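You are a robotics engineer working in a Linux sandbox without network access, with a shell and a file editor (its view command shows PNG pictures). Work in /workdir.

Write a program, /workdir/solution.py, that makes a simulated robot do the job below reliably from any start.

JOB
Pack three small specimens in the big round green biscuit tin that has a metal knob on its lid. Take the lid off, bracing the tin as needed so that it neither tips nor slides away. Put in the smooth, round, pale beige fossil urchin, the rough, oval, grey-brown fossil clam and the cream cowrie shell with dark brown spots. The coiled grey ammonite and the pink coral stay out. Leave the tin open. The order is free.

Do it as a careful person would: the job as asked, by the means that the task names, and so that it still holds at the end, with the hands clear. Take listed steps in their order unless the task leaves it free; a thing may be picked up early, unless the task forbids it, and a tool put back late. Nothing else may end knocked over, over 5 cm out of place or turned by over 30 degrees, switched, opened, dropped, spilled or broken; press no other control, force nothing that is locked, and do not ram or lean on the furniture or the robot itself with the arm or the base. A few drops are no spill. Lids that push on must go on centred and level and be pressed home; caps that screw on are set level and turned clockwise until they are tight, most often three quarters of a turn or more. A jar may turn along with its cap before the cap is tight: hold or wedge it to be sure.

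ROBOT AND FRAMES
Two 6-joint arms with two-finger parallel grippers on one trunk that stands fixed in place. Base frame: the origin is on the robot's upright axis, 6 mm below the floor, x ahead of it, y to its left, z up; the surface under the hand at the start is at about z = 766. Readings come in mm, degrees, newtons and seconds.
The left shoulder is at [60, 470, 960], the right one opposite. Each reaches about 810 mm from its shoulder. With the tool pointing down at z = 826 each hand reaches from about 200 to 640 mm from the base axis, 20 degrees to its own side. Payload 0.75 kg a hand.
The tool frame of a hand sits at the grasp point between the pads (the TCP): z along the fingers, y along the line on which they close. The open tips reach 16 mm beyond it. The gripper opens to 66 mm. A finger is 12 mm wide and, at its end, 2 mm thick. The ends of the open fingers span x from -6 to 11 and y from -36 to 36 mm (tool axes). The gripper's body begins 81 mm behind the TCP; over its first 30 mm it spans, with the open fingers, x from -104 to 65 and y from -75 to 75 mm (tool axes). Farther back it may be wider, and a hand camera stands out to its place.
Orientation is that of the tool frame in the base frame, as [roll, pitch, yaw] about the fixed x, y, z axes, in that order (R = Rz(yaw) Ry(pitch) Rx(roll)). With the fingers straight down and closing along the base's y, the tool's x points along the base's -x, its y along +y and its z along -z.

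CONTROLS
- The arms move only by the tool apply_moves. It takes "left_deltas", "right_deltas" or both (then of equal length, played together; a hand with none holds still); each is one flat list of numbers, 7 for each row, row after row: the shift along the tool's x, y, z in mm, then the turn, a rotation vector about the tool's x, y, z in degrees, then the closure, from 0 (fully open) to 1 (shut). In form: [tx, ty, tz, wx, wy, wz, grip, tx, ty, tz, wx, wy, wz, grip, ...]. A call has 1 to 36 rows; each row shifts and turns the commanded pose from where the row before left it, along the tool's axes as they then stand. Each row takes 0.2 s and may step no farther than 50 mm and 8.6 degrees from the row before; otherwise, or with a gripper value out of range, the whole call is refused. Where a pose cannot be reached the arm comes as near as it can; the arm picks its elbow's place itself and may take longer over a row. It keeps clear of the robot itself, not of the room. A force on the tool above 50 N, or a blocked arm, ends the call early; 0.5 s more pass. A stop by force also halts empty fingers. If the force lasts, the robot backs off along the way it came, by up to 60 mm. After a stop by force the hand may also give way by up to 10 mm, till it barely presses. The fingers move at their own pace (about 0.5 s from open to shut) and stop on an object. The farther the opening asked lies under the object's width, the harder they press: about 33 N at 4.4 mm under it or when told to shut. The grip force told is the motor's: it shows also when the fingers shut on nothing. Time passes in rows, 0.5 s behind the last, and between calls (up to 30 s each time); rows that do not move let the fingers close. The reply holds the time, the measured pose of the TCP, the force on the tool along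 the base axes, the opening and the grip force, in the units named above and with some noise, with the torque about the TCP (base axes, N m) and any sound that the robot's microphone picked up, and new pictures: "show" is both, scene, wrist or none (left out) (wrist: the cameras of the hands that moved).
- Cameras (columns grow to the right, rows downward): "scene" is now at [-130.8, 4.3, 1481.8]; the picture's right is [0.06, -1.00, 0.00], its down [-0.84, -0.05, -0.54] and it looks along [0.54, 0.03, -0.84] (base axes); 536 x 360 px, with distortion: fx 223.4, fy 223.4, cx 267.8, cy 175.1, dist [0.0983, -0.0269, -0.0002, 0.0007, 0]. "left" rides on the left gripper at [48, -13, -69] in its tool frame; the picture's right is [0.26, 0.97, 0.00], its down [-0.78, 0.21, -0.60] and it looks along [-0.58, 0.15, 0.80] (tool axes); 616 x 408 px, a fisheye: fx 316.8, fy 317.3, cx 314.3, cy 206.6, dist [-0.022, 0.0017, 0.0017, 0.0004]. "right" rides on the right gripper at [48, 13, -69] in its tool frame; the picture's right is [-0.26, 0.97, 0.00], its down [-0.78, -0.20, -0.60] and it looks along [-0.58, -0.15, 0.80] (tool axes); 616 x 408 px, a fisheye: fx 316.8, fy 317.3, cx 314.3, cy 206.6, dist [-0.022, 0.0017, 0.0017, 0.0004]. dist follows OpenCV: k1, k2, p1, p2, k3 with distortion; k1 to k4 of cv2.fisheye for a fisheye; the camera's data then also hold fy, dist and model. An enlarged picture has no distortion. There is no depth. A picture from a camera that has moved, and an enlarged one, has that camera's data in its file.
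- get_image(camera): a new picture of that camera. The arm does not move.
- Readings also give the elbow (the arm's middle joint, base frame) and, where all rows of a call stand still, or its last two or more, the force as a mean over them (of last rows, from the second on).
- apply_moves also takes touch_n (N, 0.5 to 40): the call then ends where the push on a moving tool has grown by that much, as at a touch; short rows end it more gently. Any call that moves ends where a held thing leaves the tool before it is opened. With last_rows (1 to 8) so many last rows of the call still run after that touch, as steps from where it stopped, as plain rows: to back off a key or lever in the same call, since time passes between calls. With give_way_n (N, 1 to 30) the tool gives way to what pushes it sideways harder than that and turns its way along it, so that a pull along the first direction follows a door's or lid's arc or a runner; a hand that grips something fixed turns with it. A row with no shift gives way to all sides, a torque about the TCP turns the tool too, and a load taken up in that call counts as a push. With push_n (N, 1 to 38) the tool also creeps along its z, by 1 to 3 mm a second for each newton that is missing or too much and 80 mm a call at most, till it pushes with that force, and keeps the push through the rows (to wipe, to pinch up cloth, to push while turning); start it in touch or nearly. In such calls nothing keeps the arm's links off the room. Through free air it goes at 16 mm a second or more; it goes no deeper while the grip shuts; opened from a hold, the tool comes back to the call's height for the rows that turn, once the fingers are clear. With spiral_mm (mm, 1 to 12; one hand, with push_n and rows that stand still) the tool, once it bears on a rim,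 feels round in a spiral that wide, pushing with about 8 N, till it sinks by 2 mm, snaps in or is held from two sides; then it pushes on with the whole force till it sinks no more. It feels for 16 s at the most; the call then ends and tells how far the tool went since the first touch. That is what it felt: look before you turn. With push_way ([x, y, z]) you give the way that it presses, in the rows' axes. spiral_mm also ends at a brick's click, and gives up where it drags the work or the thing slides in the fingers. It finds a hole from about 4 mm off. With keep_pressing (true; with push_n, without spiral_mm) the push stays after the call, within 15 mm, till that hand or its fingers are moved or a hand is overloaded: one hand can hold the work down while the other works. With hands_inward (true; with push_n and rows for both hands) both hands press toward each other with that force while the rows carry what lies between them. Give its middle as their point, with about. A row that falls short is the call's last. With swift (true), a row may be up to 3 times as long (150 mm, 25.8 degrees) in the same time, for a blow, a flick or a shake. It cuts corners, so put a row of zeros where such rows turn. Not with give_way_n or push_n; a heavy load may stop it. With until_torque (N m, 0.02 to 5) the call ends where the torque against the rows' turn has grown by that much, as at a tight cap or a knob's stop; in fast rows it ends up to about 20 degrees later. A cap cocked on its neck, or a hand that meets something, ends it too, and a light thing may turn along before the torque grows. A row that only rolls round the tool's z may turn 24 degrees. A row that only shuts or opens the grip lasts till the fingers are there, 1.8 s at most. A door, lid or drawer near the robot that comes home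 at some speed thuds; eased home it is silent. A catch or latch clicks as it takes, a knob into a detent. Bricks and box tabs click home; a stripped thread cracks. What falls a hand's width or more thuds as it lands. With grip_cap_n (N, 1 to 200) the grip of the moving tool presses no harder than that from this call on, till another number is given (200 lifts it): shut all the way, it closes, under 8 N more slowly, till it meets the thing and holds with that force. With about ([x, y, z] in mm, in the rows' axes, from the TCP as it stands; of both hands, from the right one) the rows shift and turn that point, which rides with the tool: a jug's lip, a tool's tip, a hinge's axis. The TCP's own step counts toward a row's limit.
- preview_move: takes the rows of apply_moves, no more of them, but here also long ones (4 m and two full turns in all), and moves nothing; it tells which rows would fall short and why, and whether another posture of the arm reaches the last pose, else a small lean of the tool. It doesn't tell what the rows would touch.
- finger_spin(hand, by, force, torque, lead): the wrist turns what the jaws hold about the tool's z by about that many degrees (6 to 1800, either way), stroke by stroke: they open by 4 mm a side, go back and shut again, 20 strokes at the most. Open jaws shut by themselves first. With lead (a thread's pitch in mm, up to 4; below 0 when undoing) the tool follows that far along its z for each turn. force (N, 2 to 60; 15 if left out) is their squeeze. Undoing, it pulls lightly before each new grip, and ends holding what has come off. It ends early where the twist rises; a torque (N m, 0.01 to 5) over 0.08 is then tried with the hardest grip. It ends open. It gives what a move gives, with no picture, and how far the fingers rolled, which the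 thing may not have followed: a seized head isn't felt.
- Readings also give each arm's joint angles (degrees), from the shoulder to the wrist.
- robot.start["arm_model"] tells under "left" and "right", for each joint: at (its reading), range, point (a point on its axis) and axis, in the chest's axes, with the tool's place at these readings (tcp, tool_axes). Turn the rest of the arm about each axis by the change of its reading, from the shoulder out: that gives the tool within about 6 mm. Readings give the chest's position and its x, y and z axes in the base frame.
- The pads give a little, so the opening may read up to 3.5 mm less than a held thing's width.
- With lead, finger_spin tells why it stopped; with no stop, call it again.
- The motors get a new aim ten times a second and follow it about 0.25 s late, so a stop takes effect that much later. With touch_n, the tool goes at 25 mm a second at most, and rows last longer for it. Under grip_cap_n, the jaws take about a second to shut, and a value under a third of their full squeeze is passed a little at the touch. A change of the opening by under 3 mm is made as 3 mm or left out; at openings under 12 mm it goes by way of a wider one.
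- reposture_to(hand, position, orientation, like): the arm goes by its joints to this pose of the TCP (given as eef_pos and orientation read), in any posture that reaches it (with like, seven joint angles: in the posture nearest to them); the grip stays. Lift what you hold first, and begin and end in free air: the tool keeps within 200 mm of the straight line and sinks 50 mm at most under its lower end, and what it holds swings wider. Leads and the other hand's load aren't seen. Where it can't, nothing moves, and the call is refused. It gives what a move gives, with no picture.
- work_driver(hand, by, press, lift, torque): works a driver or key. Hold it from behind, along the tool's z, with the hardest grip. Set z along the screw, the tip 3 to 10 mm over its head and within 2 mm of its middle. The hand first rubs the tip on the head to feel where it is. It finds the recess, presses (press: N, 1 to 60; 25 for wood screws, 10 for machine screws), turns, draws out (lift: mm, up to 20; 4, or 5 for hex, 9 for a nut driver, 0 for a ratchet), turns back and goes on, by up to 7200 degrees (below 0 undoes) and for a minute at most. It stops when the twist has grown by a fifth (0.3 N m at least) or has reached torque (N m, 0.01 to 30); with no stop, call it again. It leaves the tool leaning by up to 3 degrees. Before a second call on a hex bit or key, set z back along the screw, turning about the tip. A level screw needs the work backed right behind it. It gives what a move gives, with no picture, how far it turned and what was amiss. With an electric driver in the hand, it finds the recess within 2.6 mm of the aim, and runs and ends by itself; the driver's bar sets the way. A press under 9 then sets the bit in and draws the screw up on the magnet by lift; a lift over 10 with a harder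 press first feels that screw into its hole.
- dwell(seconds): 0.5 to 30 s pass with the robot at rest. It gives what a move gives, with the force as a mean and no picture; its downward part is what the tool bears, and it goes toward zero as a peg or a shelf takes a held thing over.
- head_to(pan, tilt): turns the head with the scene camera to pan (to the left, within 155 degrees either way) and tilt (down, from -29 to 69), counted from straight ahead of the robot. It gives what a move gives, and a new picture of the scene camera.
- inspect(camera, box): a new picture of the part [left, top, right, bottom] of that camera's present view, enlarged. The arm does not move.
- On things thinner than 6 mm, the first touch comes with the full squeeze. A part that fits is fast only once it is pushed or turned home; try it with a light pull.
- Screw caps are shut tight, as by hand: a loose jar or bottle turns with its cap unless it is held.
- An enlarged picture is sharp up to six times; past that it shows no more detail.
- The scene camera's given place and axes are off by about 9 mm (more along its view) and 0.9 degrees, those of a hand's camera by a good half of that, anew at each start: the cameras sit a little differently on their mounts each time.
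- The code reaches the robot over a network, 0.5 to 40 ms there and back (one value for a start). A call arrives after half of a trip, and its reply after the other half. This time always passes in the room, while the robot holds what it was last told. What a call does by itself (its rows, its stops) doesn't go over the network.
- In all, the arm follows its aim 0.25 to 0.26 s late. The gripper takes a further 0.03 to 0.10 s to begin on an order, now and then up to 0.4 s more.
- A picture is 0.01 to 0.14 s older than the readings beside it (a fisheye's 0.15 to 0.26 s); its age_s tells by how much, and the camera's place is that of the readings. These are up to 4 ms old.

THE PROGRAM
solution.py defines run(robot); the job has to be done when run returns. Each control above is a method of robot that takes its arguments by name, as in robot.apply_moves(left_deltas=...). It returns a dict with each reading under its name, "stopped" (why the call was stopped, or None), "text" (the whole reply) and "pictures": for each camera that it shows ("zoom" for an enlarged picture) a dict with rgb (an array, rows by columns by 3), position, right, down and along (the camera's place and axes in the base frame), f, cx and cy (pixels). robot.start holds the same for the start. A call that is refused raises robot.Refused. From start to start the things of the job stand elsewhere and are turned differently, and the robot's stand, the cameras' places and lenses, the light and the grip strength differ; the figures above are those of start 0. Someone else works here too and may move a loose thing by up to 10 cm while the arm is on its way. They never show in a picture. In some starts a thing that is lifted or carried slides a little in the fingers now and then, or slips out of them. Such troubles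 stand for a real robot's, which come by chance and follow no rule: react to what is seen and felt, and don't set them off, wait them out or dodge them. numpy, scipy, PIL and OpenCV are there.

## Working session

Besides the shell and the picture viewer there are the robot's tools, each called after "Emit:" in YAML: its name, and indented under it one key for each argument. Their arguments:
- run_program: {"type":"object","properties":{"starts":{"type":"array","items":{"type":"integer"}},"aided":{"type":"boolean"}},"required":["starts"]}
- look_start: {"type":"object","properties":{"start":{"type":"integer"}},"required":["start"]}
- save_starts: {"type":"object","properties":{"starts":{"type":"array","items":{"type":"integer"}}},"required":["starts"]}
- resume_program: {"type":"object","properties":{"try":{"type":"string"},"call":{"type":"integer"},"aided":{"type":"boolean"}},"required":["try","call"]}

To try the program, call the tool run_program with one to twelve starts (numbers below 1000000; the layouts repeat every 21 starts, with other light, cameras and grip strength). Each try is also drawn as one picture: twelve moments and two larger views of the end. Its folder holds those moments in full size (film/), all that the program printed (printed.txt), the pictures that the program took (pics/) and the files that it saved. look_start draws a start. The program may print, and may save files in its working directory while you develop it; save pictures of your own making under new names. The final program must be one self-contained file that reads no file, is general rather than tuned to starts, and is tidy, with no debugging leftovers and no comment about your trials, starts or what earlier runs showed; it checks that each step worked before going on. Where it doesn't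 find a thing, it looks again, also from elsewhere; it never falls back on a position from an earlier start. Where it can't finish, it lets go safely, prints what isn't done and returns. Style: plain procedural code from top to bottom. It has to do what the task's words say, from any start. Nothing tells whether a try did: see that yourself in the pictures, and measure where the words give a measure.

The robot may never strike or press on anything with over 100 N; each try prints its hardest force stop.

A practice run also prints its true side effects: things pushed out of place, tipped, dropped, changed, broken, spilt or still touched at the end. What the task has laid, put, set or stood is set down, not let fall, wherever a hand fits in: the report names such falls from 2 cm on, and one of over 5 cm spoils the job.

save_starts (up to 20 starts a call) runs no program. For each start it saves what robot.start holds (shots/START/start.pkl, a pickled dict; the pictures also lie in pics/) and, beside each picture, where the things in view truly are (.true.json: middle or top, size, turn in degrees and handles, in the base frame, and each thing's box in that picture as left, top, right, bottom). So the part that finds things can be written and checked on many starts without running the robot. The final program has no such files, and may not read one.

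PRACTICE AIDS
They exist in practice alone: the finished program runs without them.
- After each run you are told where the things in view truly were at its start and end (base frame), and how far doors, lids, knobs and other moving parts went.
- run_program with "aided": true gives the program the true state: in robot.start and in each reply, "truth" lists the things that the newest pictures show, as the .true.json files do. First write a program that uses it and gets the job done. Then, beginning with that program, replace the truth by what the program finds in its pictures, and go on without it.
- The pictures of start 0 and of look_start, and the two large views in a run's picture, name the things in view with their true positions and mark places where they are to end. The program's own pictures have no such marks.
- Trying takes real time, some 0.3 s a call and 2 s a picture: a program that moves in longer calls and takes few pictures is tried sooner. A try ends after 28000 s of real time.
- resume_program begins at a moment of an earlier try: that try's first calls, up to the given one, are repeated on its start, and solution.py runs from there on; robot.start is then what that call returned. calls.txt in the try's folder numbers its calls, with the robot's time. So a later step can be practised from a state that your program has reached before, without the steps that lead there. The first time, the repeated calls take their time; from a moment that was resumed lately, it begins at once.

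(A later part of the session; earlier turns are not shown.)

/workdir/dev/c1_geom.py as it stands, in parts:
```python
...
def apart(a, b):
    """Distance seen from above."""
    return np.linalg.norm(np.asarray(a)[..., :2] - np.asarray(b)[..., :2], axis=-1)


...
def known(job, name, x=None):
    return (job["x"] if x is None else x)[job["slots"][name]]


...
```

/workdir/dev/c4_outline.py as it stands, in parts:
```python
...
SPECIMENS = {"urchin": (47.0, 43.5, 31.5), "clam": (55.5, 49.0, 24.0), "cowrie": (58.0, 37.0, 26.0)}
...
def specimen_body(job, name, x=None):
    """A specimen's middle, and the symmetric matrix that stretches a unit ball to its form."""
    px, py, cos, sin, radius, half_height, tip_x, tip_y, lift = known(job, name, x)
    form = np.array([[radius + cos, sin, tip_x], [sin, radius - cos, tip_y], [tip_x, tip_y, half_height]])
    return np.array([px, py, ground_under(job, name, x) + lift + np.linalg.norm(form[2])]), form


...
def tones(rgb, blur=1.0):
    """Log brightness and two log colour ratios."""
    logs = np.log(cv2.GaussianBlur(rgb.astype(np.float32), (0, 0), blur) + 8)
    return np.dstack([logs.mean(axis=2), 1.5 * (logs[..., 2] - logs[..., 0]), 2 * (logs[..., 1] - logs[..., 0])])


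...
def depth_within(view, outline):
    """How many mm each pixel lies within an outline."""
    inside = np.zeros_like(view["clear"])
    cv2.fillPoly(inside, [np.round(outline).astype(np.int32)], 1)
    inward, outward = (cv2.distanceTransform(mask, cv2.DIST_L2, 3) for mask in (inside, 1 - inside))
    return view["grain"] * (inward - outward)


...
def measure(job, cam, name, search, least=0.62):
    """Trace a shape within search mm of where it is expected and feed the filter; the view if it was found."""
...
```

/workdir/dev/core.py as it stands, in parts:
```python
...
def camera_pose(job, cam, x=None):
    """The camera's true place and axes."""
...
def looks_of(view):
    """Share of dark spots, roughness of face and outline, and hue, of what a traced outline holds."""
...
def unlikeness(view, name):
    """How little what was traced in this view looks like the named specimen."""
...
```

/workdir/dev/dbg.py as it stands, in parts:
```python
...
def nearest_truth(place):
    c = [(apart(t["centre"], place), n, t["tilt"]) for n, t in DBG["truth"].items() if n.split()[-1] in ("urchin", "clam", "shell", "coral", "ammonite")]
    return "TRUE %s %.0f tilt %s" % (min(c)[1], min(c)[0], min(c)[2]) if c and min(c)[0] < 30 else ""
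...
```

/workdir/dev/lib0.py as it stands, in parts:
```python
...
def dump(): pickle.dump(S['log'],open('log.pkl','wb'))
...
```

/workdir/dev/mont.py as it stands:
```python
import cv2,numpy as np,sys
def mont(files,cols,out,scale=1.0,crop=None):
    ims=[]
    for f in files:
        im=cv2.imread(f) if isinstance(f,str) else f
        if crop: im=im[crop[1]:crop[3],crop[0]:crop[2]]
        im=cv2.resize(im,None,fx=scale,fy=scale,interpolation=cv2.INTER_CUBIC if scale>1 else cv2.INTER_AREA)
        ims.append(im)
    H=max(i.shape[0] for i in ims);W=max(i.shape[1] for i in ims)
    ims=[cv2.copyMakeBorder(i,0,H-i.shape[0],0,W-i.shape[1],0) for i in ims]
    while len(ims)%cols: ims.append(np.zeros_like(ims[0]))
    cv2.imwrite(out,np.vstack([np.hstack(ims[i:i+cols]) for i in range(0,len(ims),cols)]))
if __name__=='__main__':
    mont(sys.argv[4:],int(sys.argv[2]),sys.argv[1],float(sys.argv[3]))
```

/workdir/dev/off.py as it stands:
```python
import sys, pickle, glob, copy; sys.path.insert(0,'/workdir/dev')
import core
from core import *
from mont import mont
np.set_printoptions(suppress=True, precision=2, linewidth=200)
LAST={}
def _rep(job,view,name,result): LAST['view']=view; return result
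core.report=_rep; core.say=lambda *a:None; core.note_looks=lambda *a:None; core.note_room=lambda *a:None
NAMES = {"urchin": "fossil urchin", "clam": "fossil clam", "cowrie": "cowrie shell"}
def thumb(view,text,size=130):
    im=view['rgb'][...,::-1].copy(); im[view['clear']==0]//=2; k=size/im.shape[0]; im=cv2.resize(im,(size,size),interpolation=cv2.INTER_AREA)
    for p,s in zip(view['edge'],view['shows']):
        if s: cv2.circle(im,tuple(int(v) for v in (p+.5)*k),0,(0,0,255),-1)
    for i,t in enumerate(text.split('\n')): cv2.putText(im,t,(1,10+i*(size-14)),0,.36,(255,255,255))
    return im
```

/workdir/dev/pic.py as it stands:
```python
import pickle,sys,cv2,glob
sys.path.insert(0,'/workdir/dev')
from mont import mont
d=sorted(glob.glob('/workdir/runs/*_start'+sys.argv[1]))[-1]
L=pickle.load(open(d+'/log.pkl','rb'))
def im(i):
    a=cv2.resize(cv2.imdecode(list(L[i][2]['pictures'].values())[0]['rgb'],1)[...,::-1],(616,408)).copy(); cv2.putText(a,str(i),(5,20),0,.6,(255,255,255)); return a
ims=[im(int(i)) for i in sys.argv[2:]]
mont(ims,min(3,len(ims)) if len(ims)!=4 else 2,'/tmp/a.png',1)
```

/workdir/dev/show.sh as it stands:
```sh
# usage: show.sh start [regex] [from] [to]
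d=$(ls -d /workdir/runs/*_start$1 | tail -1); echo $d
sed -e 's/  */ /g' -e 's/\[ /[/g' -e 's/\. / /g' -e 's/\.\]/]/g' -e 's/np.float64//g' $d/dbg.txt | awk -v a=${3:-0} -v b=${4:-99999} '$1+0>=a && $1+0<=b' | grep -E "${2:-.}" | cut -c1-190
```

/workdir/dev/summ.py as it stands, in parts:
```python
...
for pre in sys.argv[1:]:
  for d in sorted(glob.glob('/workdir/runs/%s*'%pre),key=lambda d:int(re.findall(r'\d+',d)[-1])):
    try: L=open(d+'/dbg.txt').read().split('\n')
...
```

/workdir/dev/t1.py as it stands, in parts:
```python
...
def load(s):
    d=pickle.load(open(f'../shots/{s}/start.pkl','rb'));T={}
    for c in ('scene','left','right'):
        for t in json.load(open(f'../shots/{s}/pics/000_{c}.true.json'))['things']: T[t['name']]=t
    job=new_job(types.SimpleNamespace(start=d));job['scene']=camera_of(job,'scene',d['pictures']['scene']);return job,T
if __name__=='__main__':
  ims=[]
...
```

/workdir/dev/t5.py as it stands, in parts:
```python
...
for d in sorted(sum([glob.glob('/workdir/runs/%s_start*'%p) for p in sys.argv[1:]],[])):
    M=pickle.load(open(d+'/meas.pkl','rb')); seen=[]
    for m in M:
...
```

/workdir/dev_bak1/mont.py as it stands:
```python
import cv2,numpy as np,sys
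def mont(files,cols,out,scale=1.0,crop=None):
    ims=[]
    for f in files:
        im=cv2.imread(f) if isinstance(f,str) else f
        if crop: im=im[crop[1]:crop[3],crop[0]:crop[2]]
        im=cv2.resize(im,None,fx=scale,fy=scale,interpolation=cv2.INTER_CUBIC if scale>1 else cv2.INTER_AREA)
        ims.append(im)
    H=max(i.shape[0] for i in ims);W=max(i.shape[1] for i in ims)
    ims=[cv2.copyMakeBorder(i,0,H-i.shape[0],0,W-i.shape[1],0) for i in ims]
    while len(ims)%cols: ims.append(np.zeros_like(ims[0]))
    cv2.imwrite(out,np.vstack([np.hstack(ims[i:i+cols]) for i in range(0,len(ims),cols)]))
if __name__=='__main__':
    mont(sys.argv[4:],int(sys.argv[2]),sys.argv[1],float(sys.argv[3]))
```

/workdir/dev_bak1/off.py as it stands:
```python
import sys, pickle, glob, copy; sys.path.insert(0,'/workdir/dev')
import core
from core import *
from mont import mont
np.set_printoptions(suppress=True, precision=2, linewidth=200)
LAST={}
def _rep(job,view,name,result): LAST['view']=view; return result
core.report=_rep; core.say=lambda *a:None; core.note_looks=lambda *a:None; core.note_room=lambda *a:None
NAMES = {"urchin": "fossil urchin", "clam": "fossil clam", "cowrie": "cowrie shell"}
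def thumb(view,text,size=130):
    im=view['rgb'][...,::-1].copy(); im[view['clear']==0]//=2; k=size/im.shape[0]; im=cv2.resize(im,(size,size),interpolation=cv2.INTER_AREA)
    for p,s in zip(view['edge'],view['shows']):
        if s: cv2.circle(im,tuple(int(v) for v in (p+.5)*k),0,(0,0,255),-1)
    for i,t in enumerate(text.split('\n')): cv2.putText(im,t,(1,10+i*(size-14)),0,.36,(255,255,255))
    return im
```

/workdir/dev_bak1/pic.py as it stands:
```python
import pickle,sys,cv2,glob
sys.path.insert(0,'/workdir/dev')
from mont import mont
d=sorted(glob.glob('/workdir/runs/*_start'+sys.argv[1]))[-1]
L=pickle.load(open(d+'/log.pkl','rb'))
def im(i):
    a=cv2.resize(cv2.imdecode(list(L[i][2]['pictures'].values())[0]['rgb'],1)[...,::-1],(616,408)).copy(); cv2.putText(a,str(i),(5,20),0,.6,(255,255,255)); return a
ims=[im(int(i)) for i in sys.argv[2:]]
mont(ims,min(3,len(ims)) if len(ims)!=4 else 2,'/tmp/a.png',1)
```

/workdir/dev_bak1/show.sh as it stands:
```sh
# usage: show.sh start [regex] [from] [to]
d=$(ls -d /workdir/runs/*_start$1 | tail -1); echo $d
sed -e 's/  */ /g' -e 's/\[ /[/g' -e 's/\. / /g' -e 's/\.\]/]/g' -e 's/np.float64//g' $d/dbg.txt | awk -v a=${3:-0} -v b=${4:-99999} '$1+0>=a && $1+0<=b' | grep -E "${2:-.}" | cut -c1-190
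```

```bash
cd /workdir; for r in "109 113" "159 163" "182 186" "241 244" "264 268"; do bash dev/show.sh 17 'move|grip|miss|!!|clam OK|clam FAIL' $r | tail -n +2 | cut -c1-150; echo; done; for r in "105 108" "116 120" "234 237"; do bash dev/show.sh 20 'move|grip|miss|!!|(clam|urchin) (OK|FAIL)' $r | tail -n +2| cut -c1-150; echo; done
```

```text
109 move r t157 [507 -417 780 0 0 53] off [-2.8 0.5 0.8 -0.3 0.1 -0.2] F [-2 -1 10] g 66.00 | l clam [7 -7 5] foot 0 tilt 0
110 see right clam OK sc 0.87 vis 0.93 sur 0.9 res 0.34 err [-1.5 6.7 -3.3] size [0.7 0.4 0.5] lift 0.0 tilt 0 desk -3.6
110 miss [-0.8 -2.5 0.2] True
111 grip r 0.00 -> 60.50 8.90
113 grip r 62.50 -> 62.10 0.00

159 move r t244 [503 -416 781 0 0 49] off [-0.5 0.4 -0.1 0.2 0.2 -0.1] F [-5 -0 6] g 66.00 | l clam [6 -4 5] foot 0 tilt 0
160 see right clam OK sc 0.89 vis 0.98 sur 1.0 res 0.34 err [-1.1 4.6 -2.5] size [0.3 0.2 2.5] lift -1.8 tilt 0 desk -2.0
160 miss [0.1 -0.5 -0.3] True
161 grip r 0.00 -> 61.40 9.90
163 grip r 72.40 -> 65.80 0.00

182 move r t277 [502 -415 781 0 0 50] off [1.2 -0 0.1 -0.1 0.1 -0.1] F [5 1 7] g 66.00 | l clam [7 -3 5] foot 0 tilt 0
183 see right clam OK sc 0.90 vis 1.00 sur 1.0 res 0.29 err [-1.4 5.1 -1.9] size [0.2 0.1 2.5] lift -1.4 tilt 0 desk -1.8
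183 miss [0.8 1.2 0.1] True
184 grip r 0.00 -> 63.70 9.70
186 grip r 72.20 -> 66.00 0.00

241 move r t364 [503 -416 782 0 0 49] off [-0.4 -0.2 1.4 -0 0.1 0.4] F [5 0 6] g 65.50 | l clam [6 -3 7] foot 0 tilt 0
242 see right clam OK sc 0.89 vis 1.00 sur 1.2 res 0.32 err [-0.7 4.3 -2 ] size [0.1 -0.2 1.9] lift -1.6 tilt 0 desk -1.4
242 miss [-0.3 -0.1 1.6] True
243 grip r 0.00 -> 47.40 10.10
244 !! stopped in row 6 (right hand): the held thing left the tool; the commanded pose is now the measured one []

264 move r t395 [506 -423 782 0 0 83] off [1.3 -0.6 1 0.1 -0.2 0.3] F [3 0 5] g 66.00 | l clam [7 1 7] foot 0 tilt 0
265 see right clam OK sc 0.90 vis 1.00 sur 1.0 res 0.34 err [-0.3 5 -1.9] size [0.4 0.2 1.9] lift -1.5 tilt 0 desk -1.4
265 miss [-0.5 1.3 1.1] True
266 grip r 0.00 -> 47.10 9.70
267 move r t402 [522 -501 903 -1 0 83] off [-0.4 0.1 0.4 0 0.1 0.1] F [-2 -1 -11] g 46.50 | l clam [7 -0 4] foot 122 tilt 2
268 move r t407 [551 -683 933 -0 0 0] off [-0.4 -0.5 -4.2 -0.5 0.4 0.4] F [-26 13 -6] g 46.50 | l clam [3 -4 2] foot 149 tilt 2

105 move r t142 [306 41 786 6 3 30] off [-1.2 -0 -0.6 -0 -0.1 0.1] F [-10 -19 4] g 65.90 | urchin [3 1 6] foot 0 tilt 0
106 see right urchin OK sc 0.88 vis 0.97 sur 1.1 res 0.41 err [2.1 0.1 1 ] size [1.9 1 1.5] lift 0.0 tilt 0 desk 0.2
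106 miss [-0.1 -1.2 -1.2] True
107 grip r 0.00 -> 42.20 9.40
108 !! stopped in row 7 (right hand): the held thing left the tool; the commanded pose is now the measured one []

117 move r t168 [654 -494 907 16 -14 -40] off [-1.8 5.5 -23.7 -2.3 1.5 -0.9] F [-26 -1 -2] g 65.90 
118 see right clam FAIL sc 0.67 vis 0.98 sur 0.0 res 0.00 err [295.5 -547.2 2.2] size [-0.2 -3.6 3.3] lift -0.2 tilt 0 desk 0.2
119 move r t170 [652 -489 913 14 -12 -40] off [-1.2 3.1 -5.3 -0.4 1.3 -0.7] F [-0 1 -8] g 65.90 
120 grip r 66.00 -> 65.90 0.10

234 move r t370 [465 -123 790 -2 -8 38] off [0.3 2.2 0.5 0.2 0.1 -0.3] F [2 4 4] g 65.90 | urchin [4 4 8] foot 4 tilt 0
235 see right urchin OK sc 0.83 vis 1.00 sur 1.0 res 0.24 err [3.5 -2.1 -2.1] size [1.5 1.2 3.4] lift -3.6 tilt 0 desk -0.3
235 miss [2.3 -0 0.8] True
236 grip r 0.00 -> 43.70 10.10
237 !! stopped in row 6 (right hand): the held thing left the tool; the commanded pose is now the measured one []
```

```bash
cd /workdir; python3 dev/pic.py 17 160 265 123; cp /tmp/a.png /tmp/b.png; bash dev/show.sh 20 'looks' 90 96 | cut -c1-120; python3 dev/pic.py 20 95 118 106; python3 -c "
import cv2,numpy as np
cv2.imwrite('/tmp/a.png',np.vstack([cv2.imread('/tmp/b.png'),cv2.imread('/tmp/a.png')]))"; grep -h mount runs/01[25]_start17/dbg.txt;  bash dev/show.sh 17 'over |move' 274 283 | cut -c1-140
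```

```text
/workdir/runs/015_start20
 92 looks [383.7 131.6] cowrie 8.21 [('clam', 127), ('cowrie', 8), ('urchin', 177)] TRUE cowrie shell 6 tilt 0
 93 looks [311.7 39.8] urchin 5.88 [('clam', 36), ('cowrie', 190), ('urchin', 6)] TRUE fossil urchin 8 tilt 0
 94 looks [966.9 -109.6] clam 27.20 [('clam', 27), ('cowrie', 148), ('urchin', 60)] 
 95 looks [687.9 -527.2] clam 11.42 [('clam', 11), ('cowrie', 136), ('urchin', 40)] 
  3 mount 0.95 [ 1.6 -0.1  0.9]
  5 mount 1.28 [-0.7  2.6  6.2]
  3 mount 0.95 [ 1.6 -0.1  0.9]
  5 mount 1.28 [-0.7  2.6  6.2]
/workdir/runs/015_start17
274 move r t420 [567 -669 827 -1 0 28] off [0.1 0.8 0.7 0.1 0.3 -0.2] F [6 -3 5] g 46.50 | l clam [4 -4 1] foot 49 tilt 2
275 move r t421 [567 -669 813 -1 0 28] off [0.2 1 0.2 0.1 0.3 -0.3] F [7 -2 6] g 46.50 | l clam [4 -4 2] foot 35 tilt 2
276 move r t423 [567 -669 805 -1 0 28] off [-1.7 1.6 -2.8 -0.7 0.2 -0.5] F [-18 8 1] g 46.50 | l clam [4 -5 2] foot 23 tilt 2
277 move r t424 [567 -669 799 -1 0 28] off [-0.5 0.6 0.6 -0.2 0.1 -0.3] F [3 -2 5] g 46.50 | l clam [5 -4 1] foot 21 tilt 2
278 move r t426 [567 -669 794 -1 0 28] off [-1.3 1.3 -1.7 -0.5 0.1 -0.1] F [-5 2 3] g 46.50 | l clam [5 -5 1] foot 14 tilt 2
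279 move r t427 [567 -669 790 -1 0 28] off [-1.1 1 -0.3 -0.3 0.1 -0.1] F [1 -0 4] g 46.50 | l clam [5 -5 1] foot 11 tilt 2
280 move r t428 [567 -669 786 -1 0 28] off [-1.5 1 -2 -0.4 0.1 -0.1] F [-6 3 4] g 46.50 | l clam [5 -5 2] foot 5 tilt 2
281 move r t430 [567 -669 782 -1 0 28] off [-1 0.9 0.6 -0.3 0.1 -0.1] F [-7 3 5] g 46.50 | l clam [4 -5 1] foot 4 tilt 2
282 move r t431 [567 -669 778 -1 0 28] off [-0.6 0.7 4.5 -0.2 0.1 0 ] F [-12 5 10] g 46.50 | l clam [5 -5 1] foot 4 tilt 2
282 over -4.47
```

View /tmp/a.png

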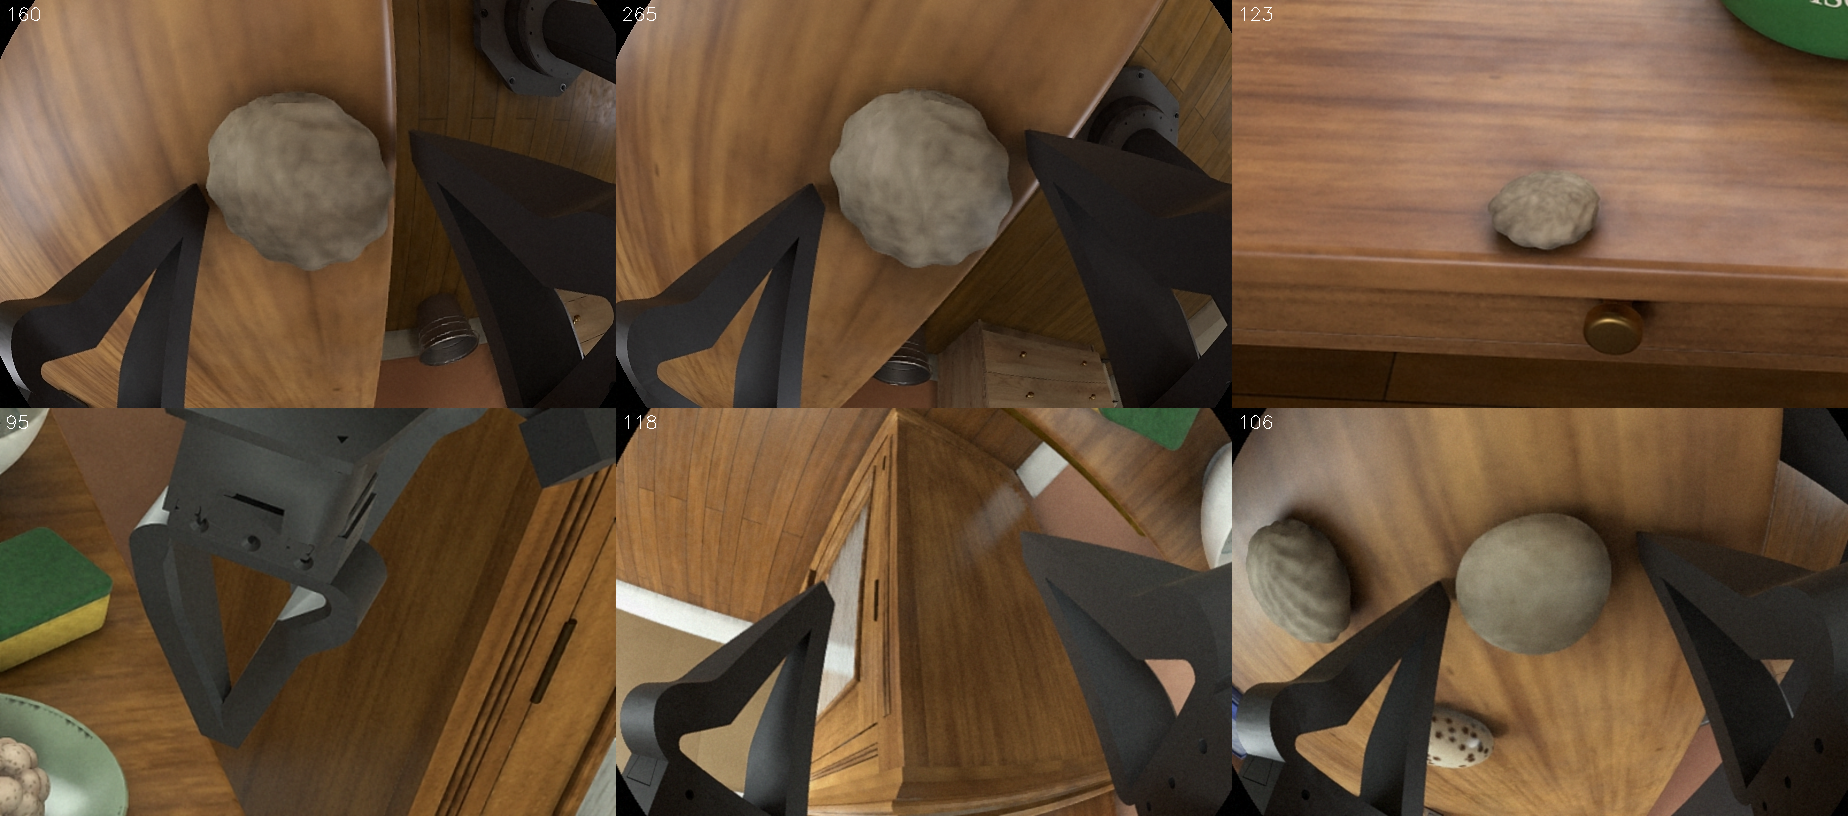

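```bash
cd /workdir; for s in 7 11; do bash dev/show.sh $s '!!|choices|TRUE cowrie|check' 50 | cut -c1-135 | sed -e 's/(np.float32.*//' | head -40; done;  bash dev/show.sh 4 'move|cowrie (OK|FAIL)' 165 177 | cut -c1-150
```

```text
/workdir/runs/015_start7
 53 choices [((1.2), 'clam', 'left'), ((1.4), 'cowrie', 'left'), ((1.2), 'urchin', 'left')]
 55 check clam 14.74 
 69 choices [((4.3), 'clam', 'left'), ((1.4), 'cowrie', 'left'), ((1.2), 'urchin', 'left')]
 71 check urchin 15.30 
 84 !! INJECT | urchin [-1 2 2] foot 114 tilt 1
 85 !! None ['heard: thud']
 93 choices [((4.3), 'clam', 'left'), ((1.4), 'cowrie', 'left'), ((4.1), 'urchin', 'left')]
 95 check cowrie 15.64 
111 !! INJECT | shell [-0 5 2] foot 83 tilt 36
121 looks [617.1 59.9] cowrie 30.43 [('clam', 63), ('cowrie', 30), ('urchin', 86)] TRUE cowrie shell 10 tilt 136
133 looks [613.5 58.1] cowrie 32.84 [('clam', 46), ('cowrie', 33), ('urchin', 90)] TRUE cowrie shell 10 tilt 136
135 looks [613.6 61.7] cowrie 20.86 [('clam', 56), ('cowrie', 21), ('urchin', 100)] TRUE cowrie shell 7 tilt 136
137 looks [611.9 57.9] None inf [] TRUE cowrie shell 10 tilt 136
139 looks [610.4 57.6] clam 39.46 [('clam', 39), ('cowrie', 47), ('urchin', 66)] TRUE cowrie shell 10 tilt 136
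143 looks [619.5 50.3] None inf [] TRUE cowrie shell 20 tilt 136
151 looks [619.5 61 ] clam 19.84 [('clam', 20), ('cowrie', 75), ('urchin', 48)] TRUE cowrie shell 11 tilt 136
155 looks [612.5 59.2] clam 34.84 [('clam', 35), ('cowrie', 52), ('urchin', 74)] TRUE cowrie shell 9 tilt 136
155 choices [((4.3), 'clam', 'left'), ((4.1), 'urchin', 'left')]
157 check urchin 11.62 
196 looks [617.9 60.7] cowrie 27.01 [('clam', 63), ('cowrie', 27)] TRUE cowrie shell 10 tilt 136
208 looks [614.3 57.1] cowrie 32.64 [('clam', 47), ('cowrie', 33)] TRUE cowrie shell 11 tilt 136
210 looks [614.3 60.6] cowrie 25.77 [('clam', 54), ('cowrie', 26)] TRUE cowrie shell 8 tilt 136
212 looks [612.6 57 ] None inf [] TRUE cowrie shell 11 tilt 136
214 looks [612.6 58.8] cowrie 37.34 [('clam', 38), ('cowrie', 37)] TRUE cowrie shell 9 tilt 136
218 looks [618 49.8] None inf [] TRUE cowrie shell 19 tilt 136
226 looks [619.9 60.6] clam 34.97 [('clam', 35), ('cowrie', 36)] TRUE cowrie shell 12 tilt 136
230 looks [612.7 58.8] clam 36.87 [('clam', 37), ('cowrie', 42)] TRUE cowrie shell 9 tilt 136
230 choices [((4.3), 'clam', 'left')]
232 check clam 15.35 
274 looks [616 78.4] cowrie 35.78 [('cowrie', 36)] TRUE cowrie shell 13 tilt 167
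277 looks [587.2 80.2] cowrie 33.83 [('cowrie', 34)] TRUE cowrie shell 17 tilt 167
285 looks [612.4 76.6] cowrie 39.60 [('cowrie', 40)] TRUE cowrie shell 11 tilt 167
285 looks [587.2 91 ] cowrie 67.98 [('cowrie', 68)] TRUE cowrie shell 18 tilt 167
287 looks [610.7 80.2] cowrie 39.92 [('cowrie', 40)] TRUE cowrie shell 8 tilt 167
289 looks [612.6 69.4] None inf [] TRUE cowrie shell 17 tilt 167
291 looks [607.2 76.6] cowrie 45.68 [('cowrie', 46)] TRUE cowrie shell 8 tilt 167
295 looks [614.4 58.6] None inf [] TRUE cowrie shell 27 tilt 167
303 looks [616.2 78.4] cowrie 111.46 [('cowrie', 111)] TRUE cowrie shell 13 tilt 167
303 looks [587.4 85.6] cowrie 118.64 [('cowrie', 119)] TRUE cowrie shell 17 tilt 167
/workdir/runs/015_start11
 53 choices [((2.2), 'clam', 'left'), ((2.5), 'cowrie', 'left'), ((2.3), 'urchin', 'left')]
 55 check clam 3.67 
 72 !! INJECT | l clam [4 3 -2] foot 84 tilt 35
 73 !! None ['heard: thud']
 81 choices [((22.8), 'clam', 'left'), ((2.5), 'cowrie', 'left'), ((2.3), 'urchin', 'left')]
 83 check urchin 5.87 
 94 choices [((22.6), 'clam', 'left'), ((2.5), 'cowrie', 'left'), ((4.1), 'urchin', 'left')]
 96 check cowrie 8.28 
107 !! INJECT | shell [9 -2 3] foot 119 tilt 0
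108 !! None ['heard: thud']
117 looks [479.4 629.2] cowrie 15.62 [('cowrie', 16), ('urchin', 125)] TRUE cowrie shell 8 tilt 154
130 looks [464.7 623.4] None inf [] TRUE cowrie shell 9 tilt 154
136 looks [477.5 623.6] urchin 55.00 [('cowrie', 66), ('urchin', 55)] TRUE cowrie shell 9 tilt 154
138 looks [475.8 625.4] None inf [] TRUE cowrie shell 7 tilt 154
140 looks [474 634.4] urchin 45.54 [('cowrie', 68), ('urchin', 46)] TRUE cowrie shell 5 tilt 154
142 looks [483 621.8] cowrie 46.60 [('cowrie', 47), ('urchin', 66)] TRUE cowrie shell 15 tilt 154
150 choices [((25.4), 'clam', 'left'), ((4.1), 'urchin', 'left')]
152 check urchin 4.94 
191 looks [480.6 630.1] cowrie 16.30 [('cowrie', 16)] TRUE cowrie shell 10 tilt 154
203 looks [464.4 622.9] None inf [] TRUE cowrie shell 10 tilt 154
209 looks [477.1 622.9] cowrie 68.32 [('cowrie', 68)] TRUE cowrie shell 9 tilt 154
211 looks [476.9 624.6] None inf [] TRUE cowrie shell 8 tilt 154
213 looks [475.1 633.6] cowrie 114.99 [('cowrie', 115)] TRUE cowrie shell 6 tilt 154
215 looks [480.5 622.8] cowrie 47.34 [('cowrie', 47)] TRUE cowrie shell 12 tilt 154
223 choices [((25.3), 'clam', 'left')]
225 check clam 8.72 
240 !! stopped in row 1 (left hand): the held thing left the tool; the commanded pose is now the measured one []
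249 looks [481.4 630.2] cowrie 18.75 [('clam', 74), ('cowrie', 19)] TRUE cowrie shell 10 tilt 154
261 looks [463.5 622.8] None inf [] TRUE cowrie shell 10 tilt 154
267 looks [476.1 624.5] cowrie 70.23 [('cowrie', 70)] TRUE cowrie shell 8 tilt 154
269 looks [474.1 628.1] None inf [] TRUE cowrie shell 4 tilt 154
271 looks [474.1 635.3] cowrie 84.31 [('cowrie', 84)] TRUE cowrie shell 6 tilt 154
273 looks [477.7 624.5] cowrie 46.69 [('cowrie', 47)] TRUE cowrie shell 9 tilt 154
/workdir/runs/015_start4
165 see left cowrie FAIL sc 0.32 vis 0.30 sur 0.0 res 0.00 err [-42.1 83.5 0.1] size [-0.3 -0.9 3.7] lift -0.2 tilt 0 desk -1.0
166 move l t244 [462 75 922 7 6 5] off [-0.9 0.2 3.8 0.3 -0.2 0 ] F [19 -20 1] g 65.50 
167 see left cowrie FAIL sc 0.54 vis 0.67 sur 0.0 res 0.00 err [-42.1 83.7 -0 ] size [-0.3 -0.9 3.7] lift -0.2 tilt 0 desk -1.2
168 move l t246 [461 75 956 7 5 5] off [0.1 0.1 0.4 0.1 0.1 -0 ] F [1 -0 -8] g 65.50 
170 move l t251 [322 324 1150 0 0 0] off [-3 -0.8 8.6 1 -0.2 0.1] F [6 -4 0] g 65.50 
175 move l t260 [496 51 907 27 -9 -18] off [-1.1 4.6 -12.3 -1.5 0.2 0.2] F [-13 12 0] g 65.50 
176 see left cowrie FAIL sc 0.79 vis 1.00 sur 0.0 res 0.92 err [1.4 3.7 0 ] size [-0.7 -0.9 3.8] lift -0.2 tilt 0 desk -1.2
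177 move l t262 [495 55 925 25 -9 -18] off [0.5 0.1 -1.9 0.1 0.4 -0 ] F [1 -1 -8] g 65.50 
```

```bash
cd /workdir; python3 dev/pic.py 7 121 135 285; cp /tmp/a.png /tmp/b.png; python3 dev/pic.py 11 117 140 136; python3 -c "
import cv2,numpy as np
cv2.imwrite('/tmp/a.png',np.vstack([cv2.imread('/tmp/b.png'),cv2.imread('/tmp/a.png')]))"; for s in 7 11; do bash dev/show.sh $s 'move|miss|(clam|urchin) (OK|FAIL)' $([ $s = 7 ] && echo 57 64 || echo 85 91) | cut -c1-150; done
```

```text
/workdir/runs/015_start7
 57 move l t77 [341 34 899 18 -11 -30] off [3.9 1.6 0.5 0.1 1 -0.5] F [-8 12 1] g 66.00 
 58 see left clam OK sc 0.87 vis 1.00 sur 0.9 res 0.26 err [-4.8 1.2 -2.7] size [0.2 0.2 0.7] lift 0.0 tilt 0 desk -3.6
 59 move l t79 [342 12 843 18 -11 -29] off [4.7 3.7 -2.2 -0.2 0.7 -0.6] F [-10 15 3] g 66.00 
 60 see left clam OK sc 0.84 vis 1.00 sur 0.9 res 0.31 err [-11.7 -5.8 -2.9] size [0.3 0.2 0.7] lift 0.0 tilt 0 desk -3.8
 61 move l t81 [342 -1 807 18 -10 -28] off [3.5 2 0.2 -0.1 0.9 -0.5] F [-11 15 5] g 66.00 
 62 see left clam FAIL sc 0.36 vis 0.76 sur 0.0 res 0.00 err [-46.7 -42.8 -2.9] size [0.3 0.2 0.7] lift 0.0 tilt 0 desk -3.8
 63 move l t83 [346 1 896 18 -9 -29] off [1.2 0.4 -1.2 -0.3 0.4 -0.8] F [-1 2 -10] g 66.00 
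/workdir/runs/015_start11
 85 move l t122 [663 339 887 32 16 24] off [-0.2 0.4 0.6 0.1 -0.5 0.1] F [4 -1 6] g 65.90 
 86 see left urchin OK sc 0.85 vis 1.00 sur 2.1 res 0.36 err [-1.2 -3.8 -1.1] size [2.5 0.9 0.4] lift 0.0 tilt 0 desk -2.3
 87 move l t124 [697 349 837 32 15 22] off [-1 -1.5 -2.7 -0.5 -0.4 0.2] F [-21 5 4] g 65.90 
 88 see left urchin FAIL sc 0.35 vis 0.76 sur 0.0 res 0.00 err [56.3 2.5 -1.4] size [2.5 0.9 0.4] lift 0.0 tilt 0 desk -2.6
 89 move l t127 [696 348 896 32 15 23] off [-0.2 1.1 -0 -0.3 -0 -0.1] F [-1 -1 -8] g 65.90 
 91 move l t132 [352 401 1150 0 0 0] off [-4 1.2 9 1.6 0.3 -0.2] F [0 -2 -7] g 65.90 
```

View /tmp/a.png

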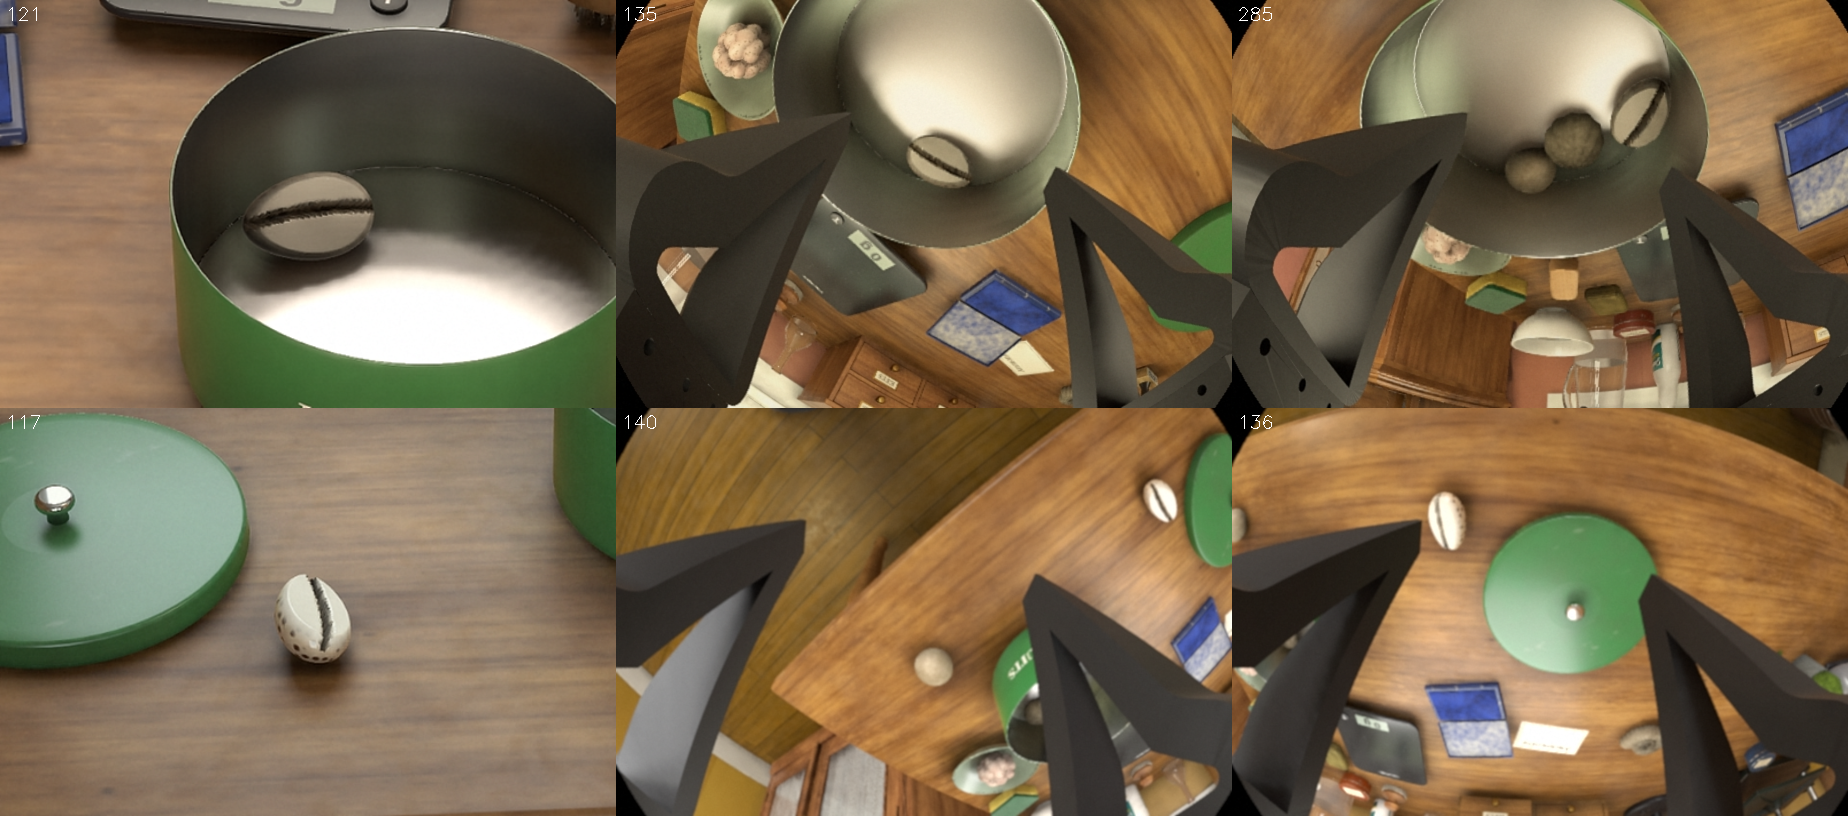

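```bash
cd /workdir/dev; cat > t8.py <<'E'
from off import *
from multiprocessing import Pool
def work(d):
    out=[]
    for r in pickle.load(open(d+'/meas.pkl','rb')):
        if r['name'] not in SPECIMENS or r['search'] not in (14,45) or not r['ok']: continue
        job=copy.deepcopy(r['job']); job.setdefault('handled',set())
        broad=job['cov'][job['slots'][r['name']][6],job['slots'][r['name']][6]]>0
        v=measure(job,r['cam'],r['name'],r['search'],**r['kw'])
        if not v or v['shows'].mean()<.8: continue
        p=known(job,r['name'])
        c=min((apart(t['centre'],p),n,t['tilt']) for n,t in r['truth'].items() if n.split()[-1] in ("urchin", "clam", "shell", "coral", "ammonite"))
        dist=np.linalg.norm(camera_pose(job,r['cam'])[0]-specimen_body(job,r['name'])[0])
        v=dict(v,by=r['cam']['by'],cam=None,name=r['name'],true=c[1] if c[0]<22 else '',tilt=c[2],run=d.split('/')[-1].replace('start',''),call=r['call'],broad=broad,dist=dist,search=r['search'])
        out.append(v)
    return out
if __name__=='__main__':
    for pre in sys.argv[1:]:
        with Pool(4) as P: V=sum(P.map(work,sorted(glob.glob('/workdir/runs/%s*'%pre))),[])
        pickle.dump(V,open('/tmp/v_%s.pkl'%pre,'wb')); print(len(V))
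E
nproc; time OMP_NUM_THREADS=1 python3 t8.py 015; cat > t9.py <<'E'
from off import *
V=pickle.load(open('/tmp/v_015.pkl','rb'))
def marks(view):
    core=(depth_within(view,view['edge'])>4)&(view['clear']>0)
    light=tones(view['rgb'],max(.9/view['grain'],.6))[...,0]
    k=int(6/view['grain'])*2+1
    bh=cv2.morphologyEx(light*(depth_within(view,view['edge'])>0),cv2.MORPH_BLACKHAT,cv2.getStructuringElement(cv2.MORPH_ELLIPSE,(k,k)))
    return np.percentile(bh[core],[50,90])
import collections
G=collections.defaultdict(list)
for v in V:
    s,r,rip,(b,g)=looks_of(v)
    true=NAMES[v['name']]==v['true']
    key=(v['name'],('under' if v['tilt']>90 else 'top') if true else 'F '+v['true'])
    G[key].append([s,r,rip,g,b-g,v['score'],np.mean(abs(v['left'])),v['cost'],*marks(v),unlikeness(v,v['name'])])
np.set_printoptions(precision=3)
print('spots rough ripple green bl-gr score left cost bh50 bh90 total')
for k in sorted(G):
    print(k,len(G[k]))
    for p in (0,50,100): print('   ',np.percentile(G[k],p,axis=0))
E
python3 t9.py
```

```text
2
835
spots rough ripple green bl-gr score left cost bh50 bh90 total
('clam', 'F ') 97
    [ 0.     0.001  0.166 -0.794 -0.606  0.622  0.592  0.974  0.     0.001 10.665]
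    [ 0.004  0.011  0.456 -0.104 -0.201  0.672  1.177  2.013  0.013  0.124 33.596]
    [  0.043   0.043   0.946   0.105   0.038   0.846   2.72   73.98    0.125   0.779 117.441]
('clam', 'F cowrie shell') 27
    [ 0.011  0.019  0.098 -0.439 -0.351  0.632  0.281  0.982  0.001  0.25  19.838]
    [  0.09    0.029   0.24   -0.198  -0.316   0.816   0.784   3.485   0.013   0.55  116.064]
    [  0.134   0.046   0.358  -0.042  -0.12    0.889   1.193   4.84    0.111   1.169 170.176]
('clam', 'F fossil urchin') 25
    [ 0.     0.005  0.046 -0.319 -0.448  0.701  0.11   0.221  0.     0.008 14.534]
    [ 0.     0.007  0.119 -0.198 -0.291  0.812  0.381  1.649  0.     0.014 27.051]
    [ 0.001  0.01   0.201 -0.104 -0.121  0.923  1.038  6.282  0.006  0.389 55.96 ]
('clam', 'F pink coral') 21
    [ 0.005  0.009  0.33  -0.377 -0.296  0.636  0.684  1.322  0.     0.059 22.007]
    [ 0.019  0.016  0.632 -0.339 -0.216  0.725  0.997  2.186  0.015  0.143 38.725]
    [ 0.038  0.024  1.016 -0.173 -0.026  0.816  1.747  4.153  0.045  0.392 67.58 ]
('clam', 'top') 38
    [ 0.     0.01   0.185 -0.275 -0.47   0.748  0.234  0.524  0.001  0.045  1.445]
    [ 0.002  0.012  0.285 -0.243 -0.229  0.855  0.397  1.119  0.014  0.065  4.198]
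    [ 0.011  0.018  0.433 -0.081 -0.142  0.897  0.665  3.287  0.024  0.178 16.506]
('clam', 'under') 1
    [ 0.004  0.008  0.221 -0.085 -0.245  0.739  0.523  1.129  0.006  0.045  9.186]
    [ 0.004  0.008  0.221 -0.085 -0.245  0.739  0.523  1.129  0.006  0.045  9.186]
    [ 0.004  0.008  0.221 -0.085 -0.245  0.739  0.523  1.129  0.006  0.045  9.186]
('cowrie', 'F ') 303
    [ 0.     0.001  0.183 -0.849 -0.749  0.621  0.489  0.793  0.     0.    28.891]
    [  0.002   0.009   0.478  -0.131  -0.263   0.685   1.183   1.792   0.004   0.102 174.972]
    [  0.043   0.039   0.926   0.079   0.066   0.871   2.601 129.168   0.164   0.791 306.458]
('cowrie', 'F fossil clam') 17
    [  0.      0.011   0.181  -0.268  -0.47    0.682   0.289   1.46    0.004   0.049 100.775]
    [  0.002   0.013   0.351  -0.25   -0.306   0.792   0.454   2.14    0.013   0.062 145.697]
    [  0.009   0.017   0.649  -0.116  -0.133   0.854   1.005   3.994   0.02    0.104 181.61 ]
('cowrie', 'F fossil urchin') 27
    [  0.      0.004   0.087  -0.317  -0.45    0.648   0.214   1.832   0.      0.004 164.249]
    [  0.      0.006   0.152  -0.224  -0.295   0.808   0.48    3.003   0.      0.014 192.1  ]
    [  0.001   0.009   0.266  -0.081  -0.158   0.892   1.768  63.159   0.007   0.466 271.807]
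('cowrie', 'F pink coral') 34
    [ 0.     0.005  0.338 -0.386 -0.294  0.661  0.545  0.961  0.     0.025 32.637]
    [ 0.015  0.01   0.56  -0.344 -0.218  0.723  0.923  1.857  0.003  0.096 95.302]
    [  0.037   0.021   0.868  -0.18   -0.05    0.804   1.803  29.403   0.061   0.465 256.577]
('cowrie', 'top') 27
    [ 0.075  0.014  0.091 -0.364 -0.445  0.748  0.405  0.884  0.003  0.129  2.452]
    [ 0.111  0.031  0.182 -0.281 -0.211  0.863  0.609  1.696  0.023  0.292  8.156]
    [ 0.137  0.048  0.273 -0.001 -0.093  0.905  1.336  6.136  0.107  0.388 15.641]
('cowrie', 'under') 33
    [ 0.004  0.009  0.123 -0.211 -0.342  0.766  0.267  0.566  0.     0.092 15.618]
    [ 0.023  0.026  0.242 -0.175 -0.283  0.852  0.572  1.379  0.002  0.751 43.068]
    [  0.047   0.04    0.44   -0.042  -0.083   0.897   1.313  21.139   0.046   1.163 118.642]
('urchin', 'F ') 81
    [ 0.     0.002  0.18  -0.815 -0.635  0.623  0.494  0.859  0.     0.001 20.893]
    [ 0.004  0.01   0.445 -0.252 -0.232  0.675  1.104  2.042  0.012  0.119 60.617]
    [  0.137   0.04    0.772   0.096   0.047   0.787   2.643   4.544   0.05    0.614 224.69 ]
('urchin', 'F cowrie shell') 21
    [ 0.009  0.009  0.105 -0.435 -0.337  0.644  0.397  0.828  0.     0.106 45.543]
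    [  0.089   0.025   0.267  -0.175  -0.306   0.827   0.563   1.749   0.008   0.343 170.998]
    [  0.132   0.044   0.43   -0.031  -0.08    0.879   0.885   5.611   0.125   1.16  212.712]
('urchin', 'F fossil clam') 16
    [ 0.     0.007  0.217 -0.268 -0.469  0.683  0.29   0.293  0.007  0.043 16.824]
    [ 0.002  0.013  0.291 -0.244 -0.241  0.76   0.508  1.676  0.014  0.063 23.976]
    [ 0.013  0.017  0.567 -0.084 -0.133  0.873  0.716  4.142  0.023  0.128 69.211]
('urchin', 'F pink coral') 17
    [ 0.     0.006  0.393 -0.348 -0.293  0.636  0.758  1.396  0.     0.037 52.058]
    [ 0.019  0.016  0.547 -0.293 -0.105  0.724  1.04   2.078  0.013  0.13  85.291]
    [  0.047   0.02    0.766  -0.15   -0.022   0.785   1.65    3.349   0.047   0.452 127.145]
('urchin', 'top') 46
    [ 0.     0.004  0.054 -0.336 -0.452  0.744  0.132  0.165  0.     0.006  1.502]
    [ 0.     0.006  0.107 -0.224 -0.267  0.872  0.31   1.264  0.     0.013  5.426]
    [ 0.001  0.008  0.27  -0.082 -0.133  0.915  0.718  7.613  0.01   0.389 15.302]
('urchin', 'under') 4
    [ 0.     0.007  0.097 -0.253 -0.157  0.791  0.227  0.425  0.001  0.036  2.765]
    [ 0.     0.008  0.12  -0.212 -0.139  0.802  0.376  1.098  0.003  0.04   3.27 ]
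    [ 0.001  0.01   0.166 -0.172 -0.121  0.833  0.878  2.799  0.006  0.053  8.636]
real	0m29.136s
user	0m42.856s
sys	0m1.328s
```

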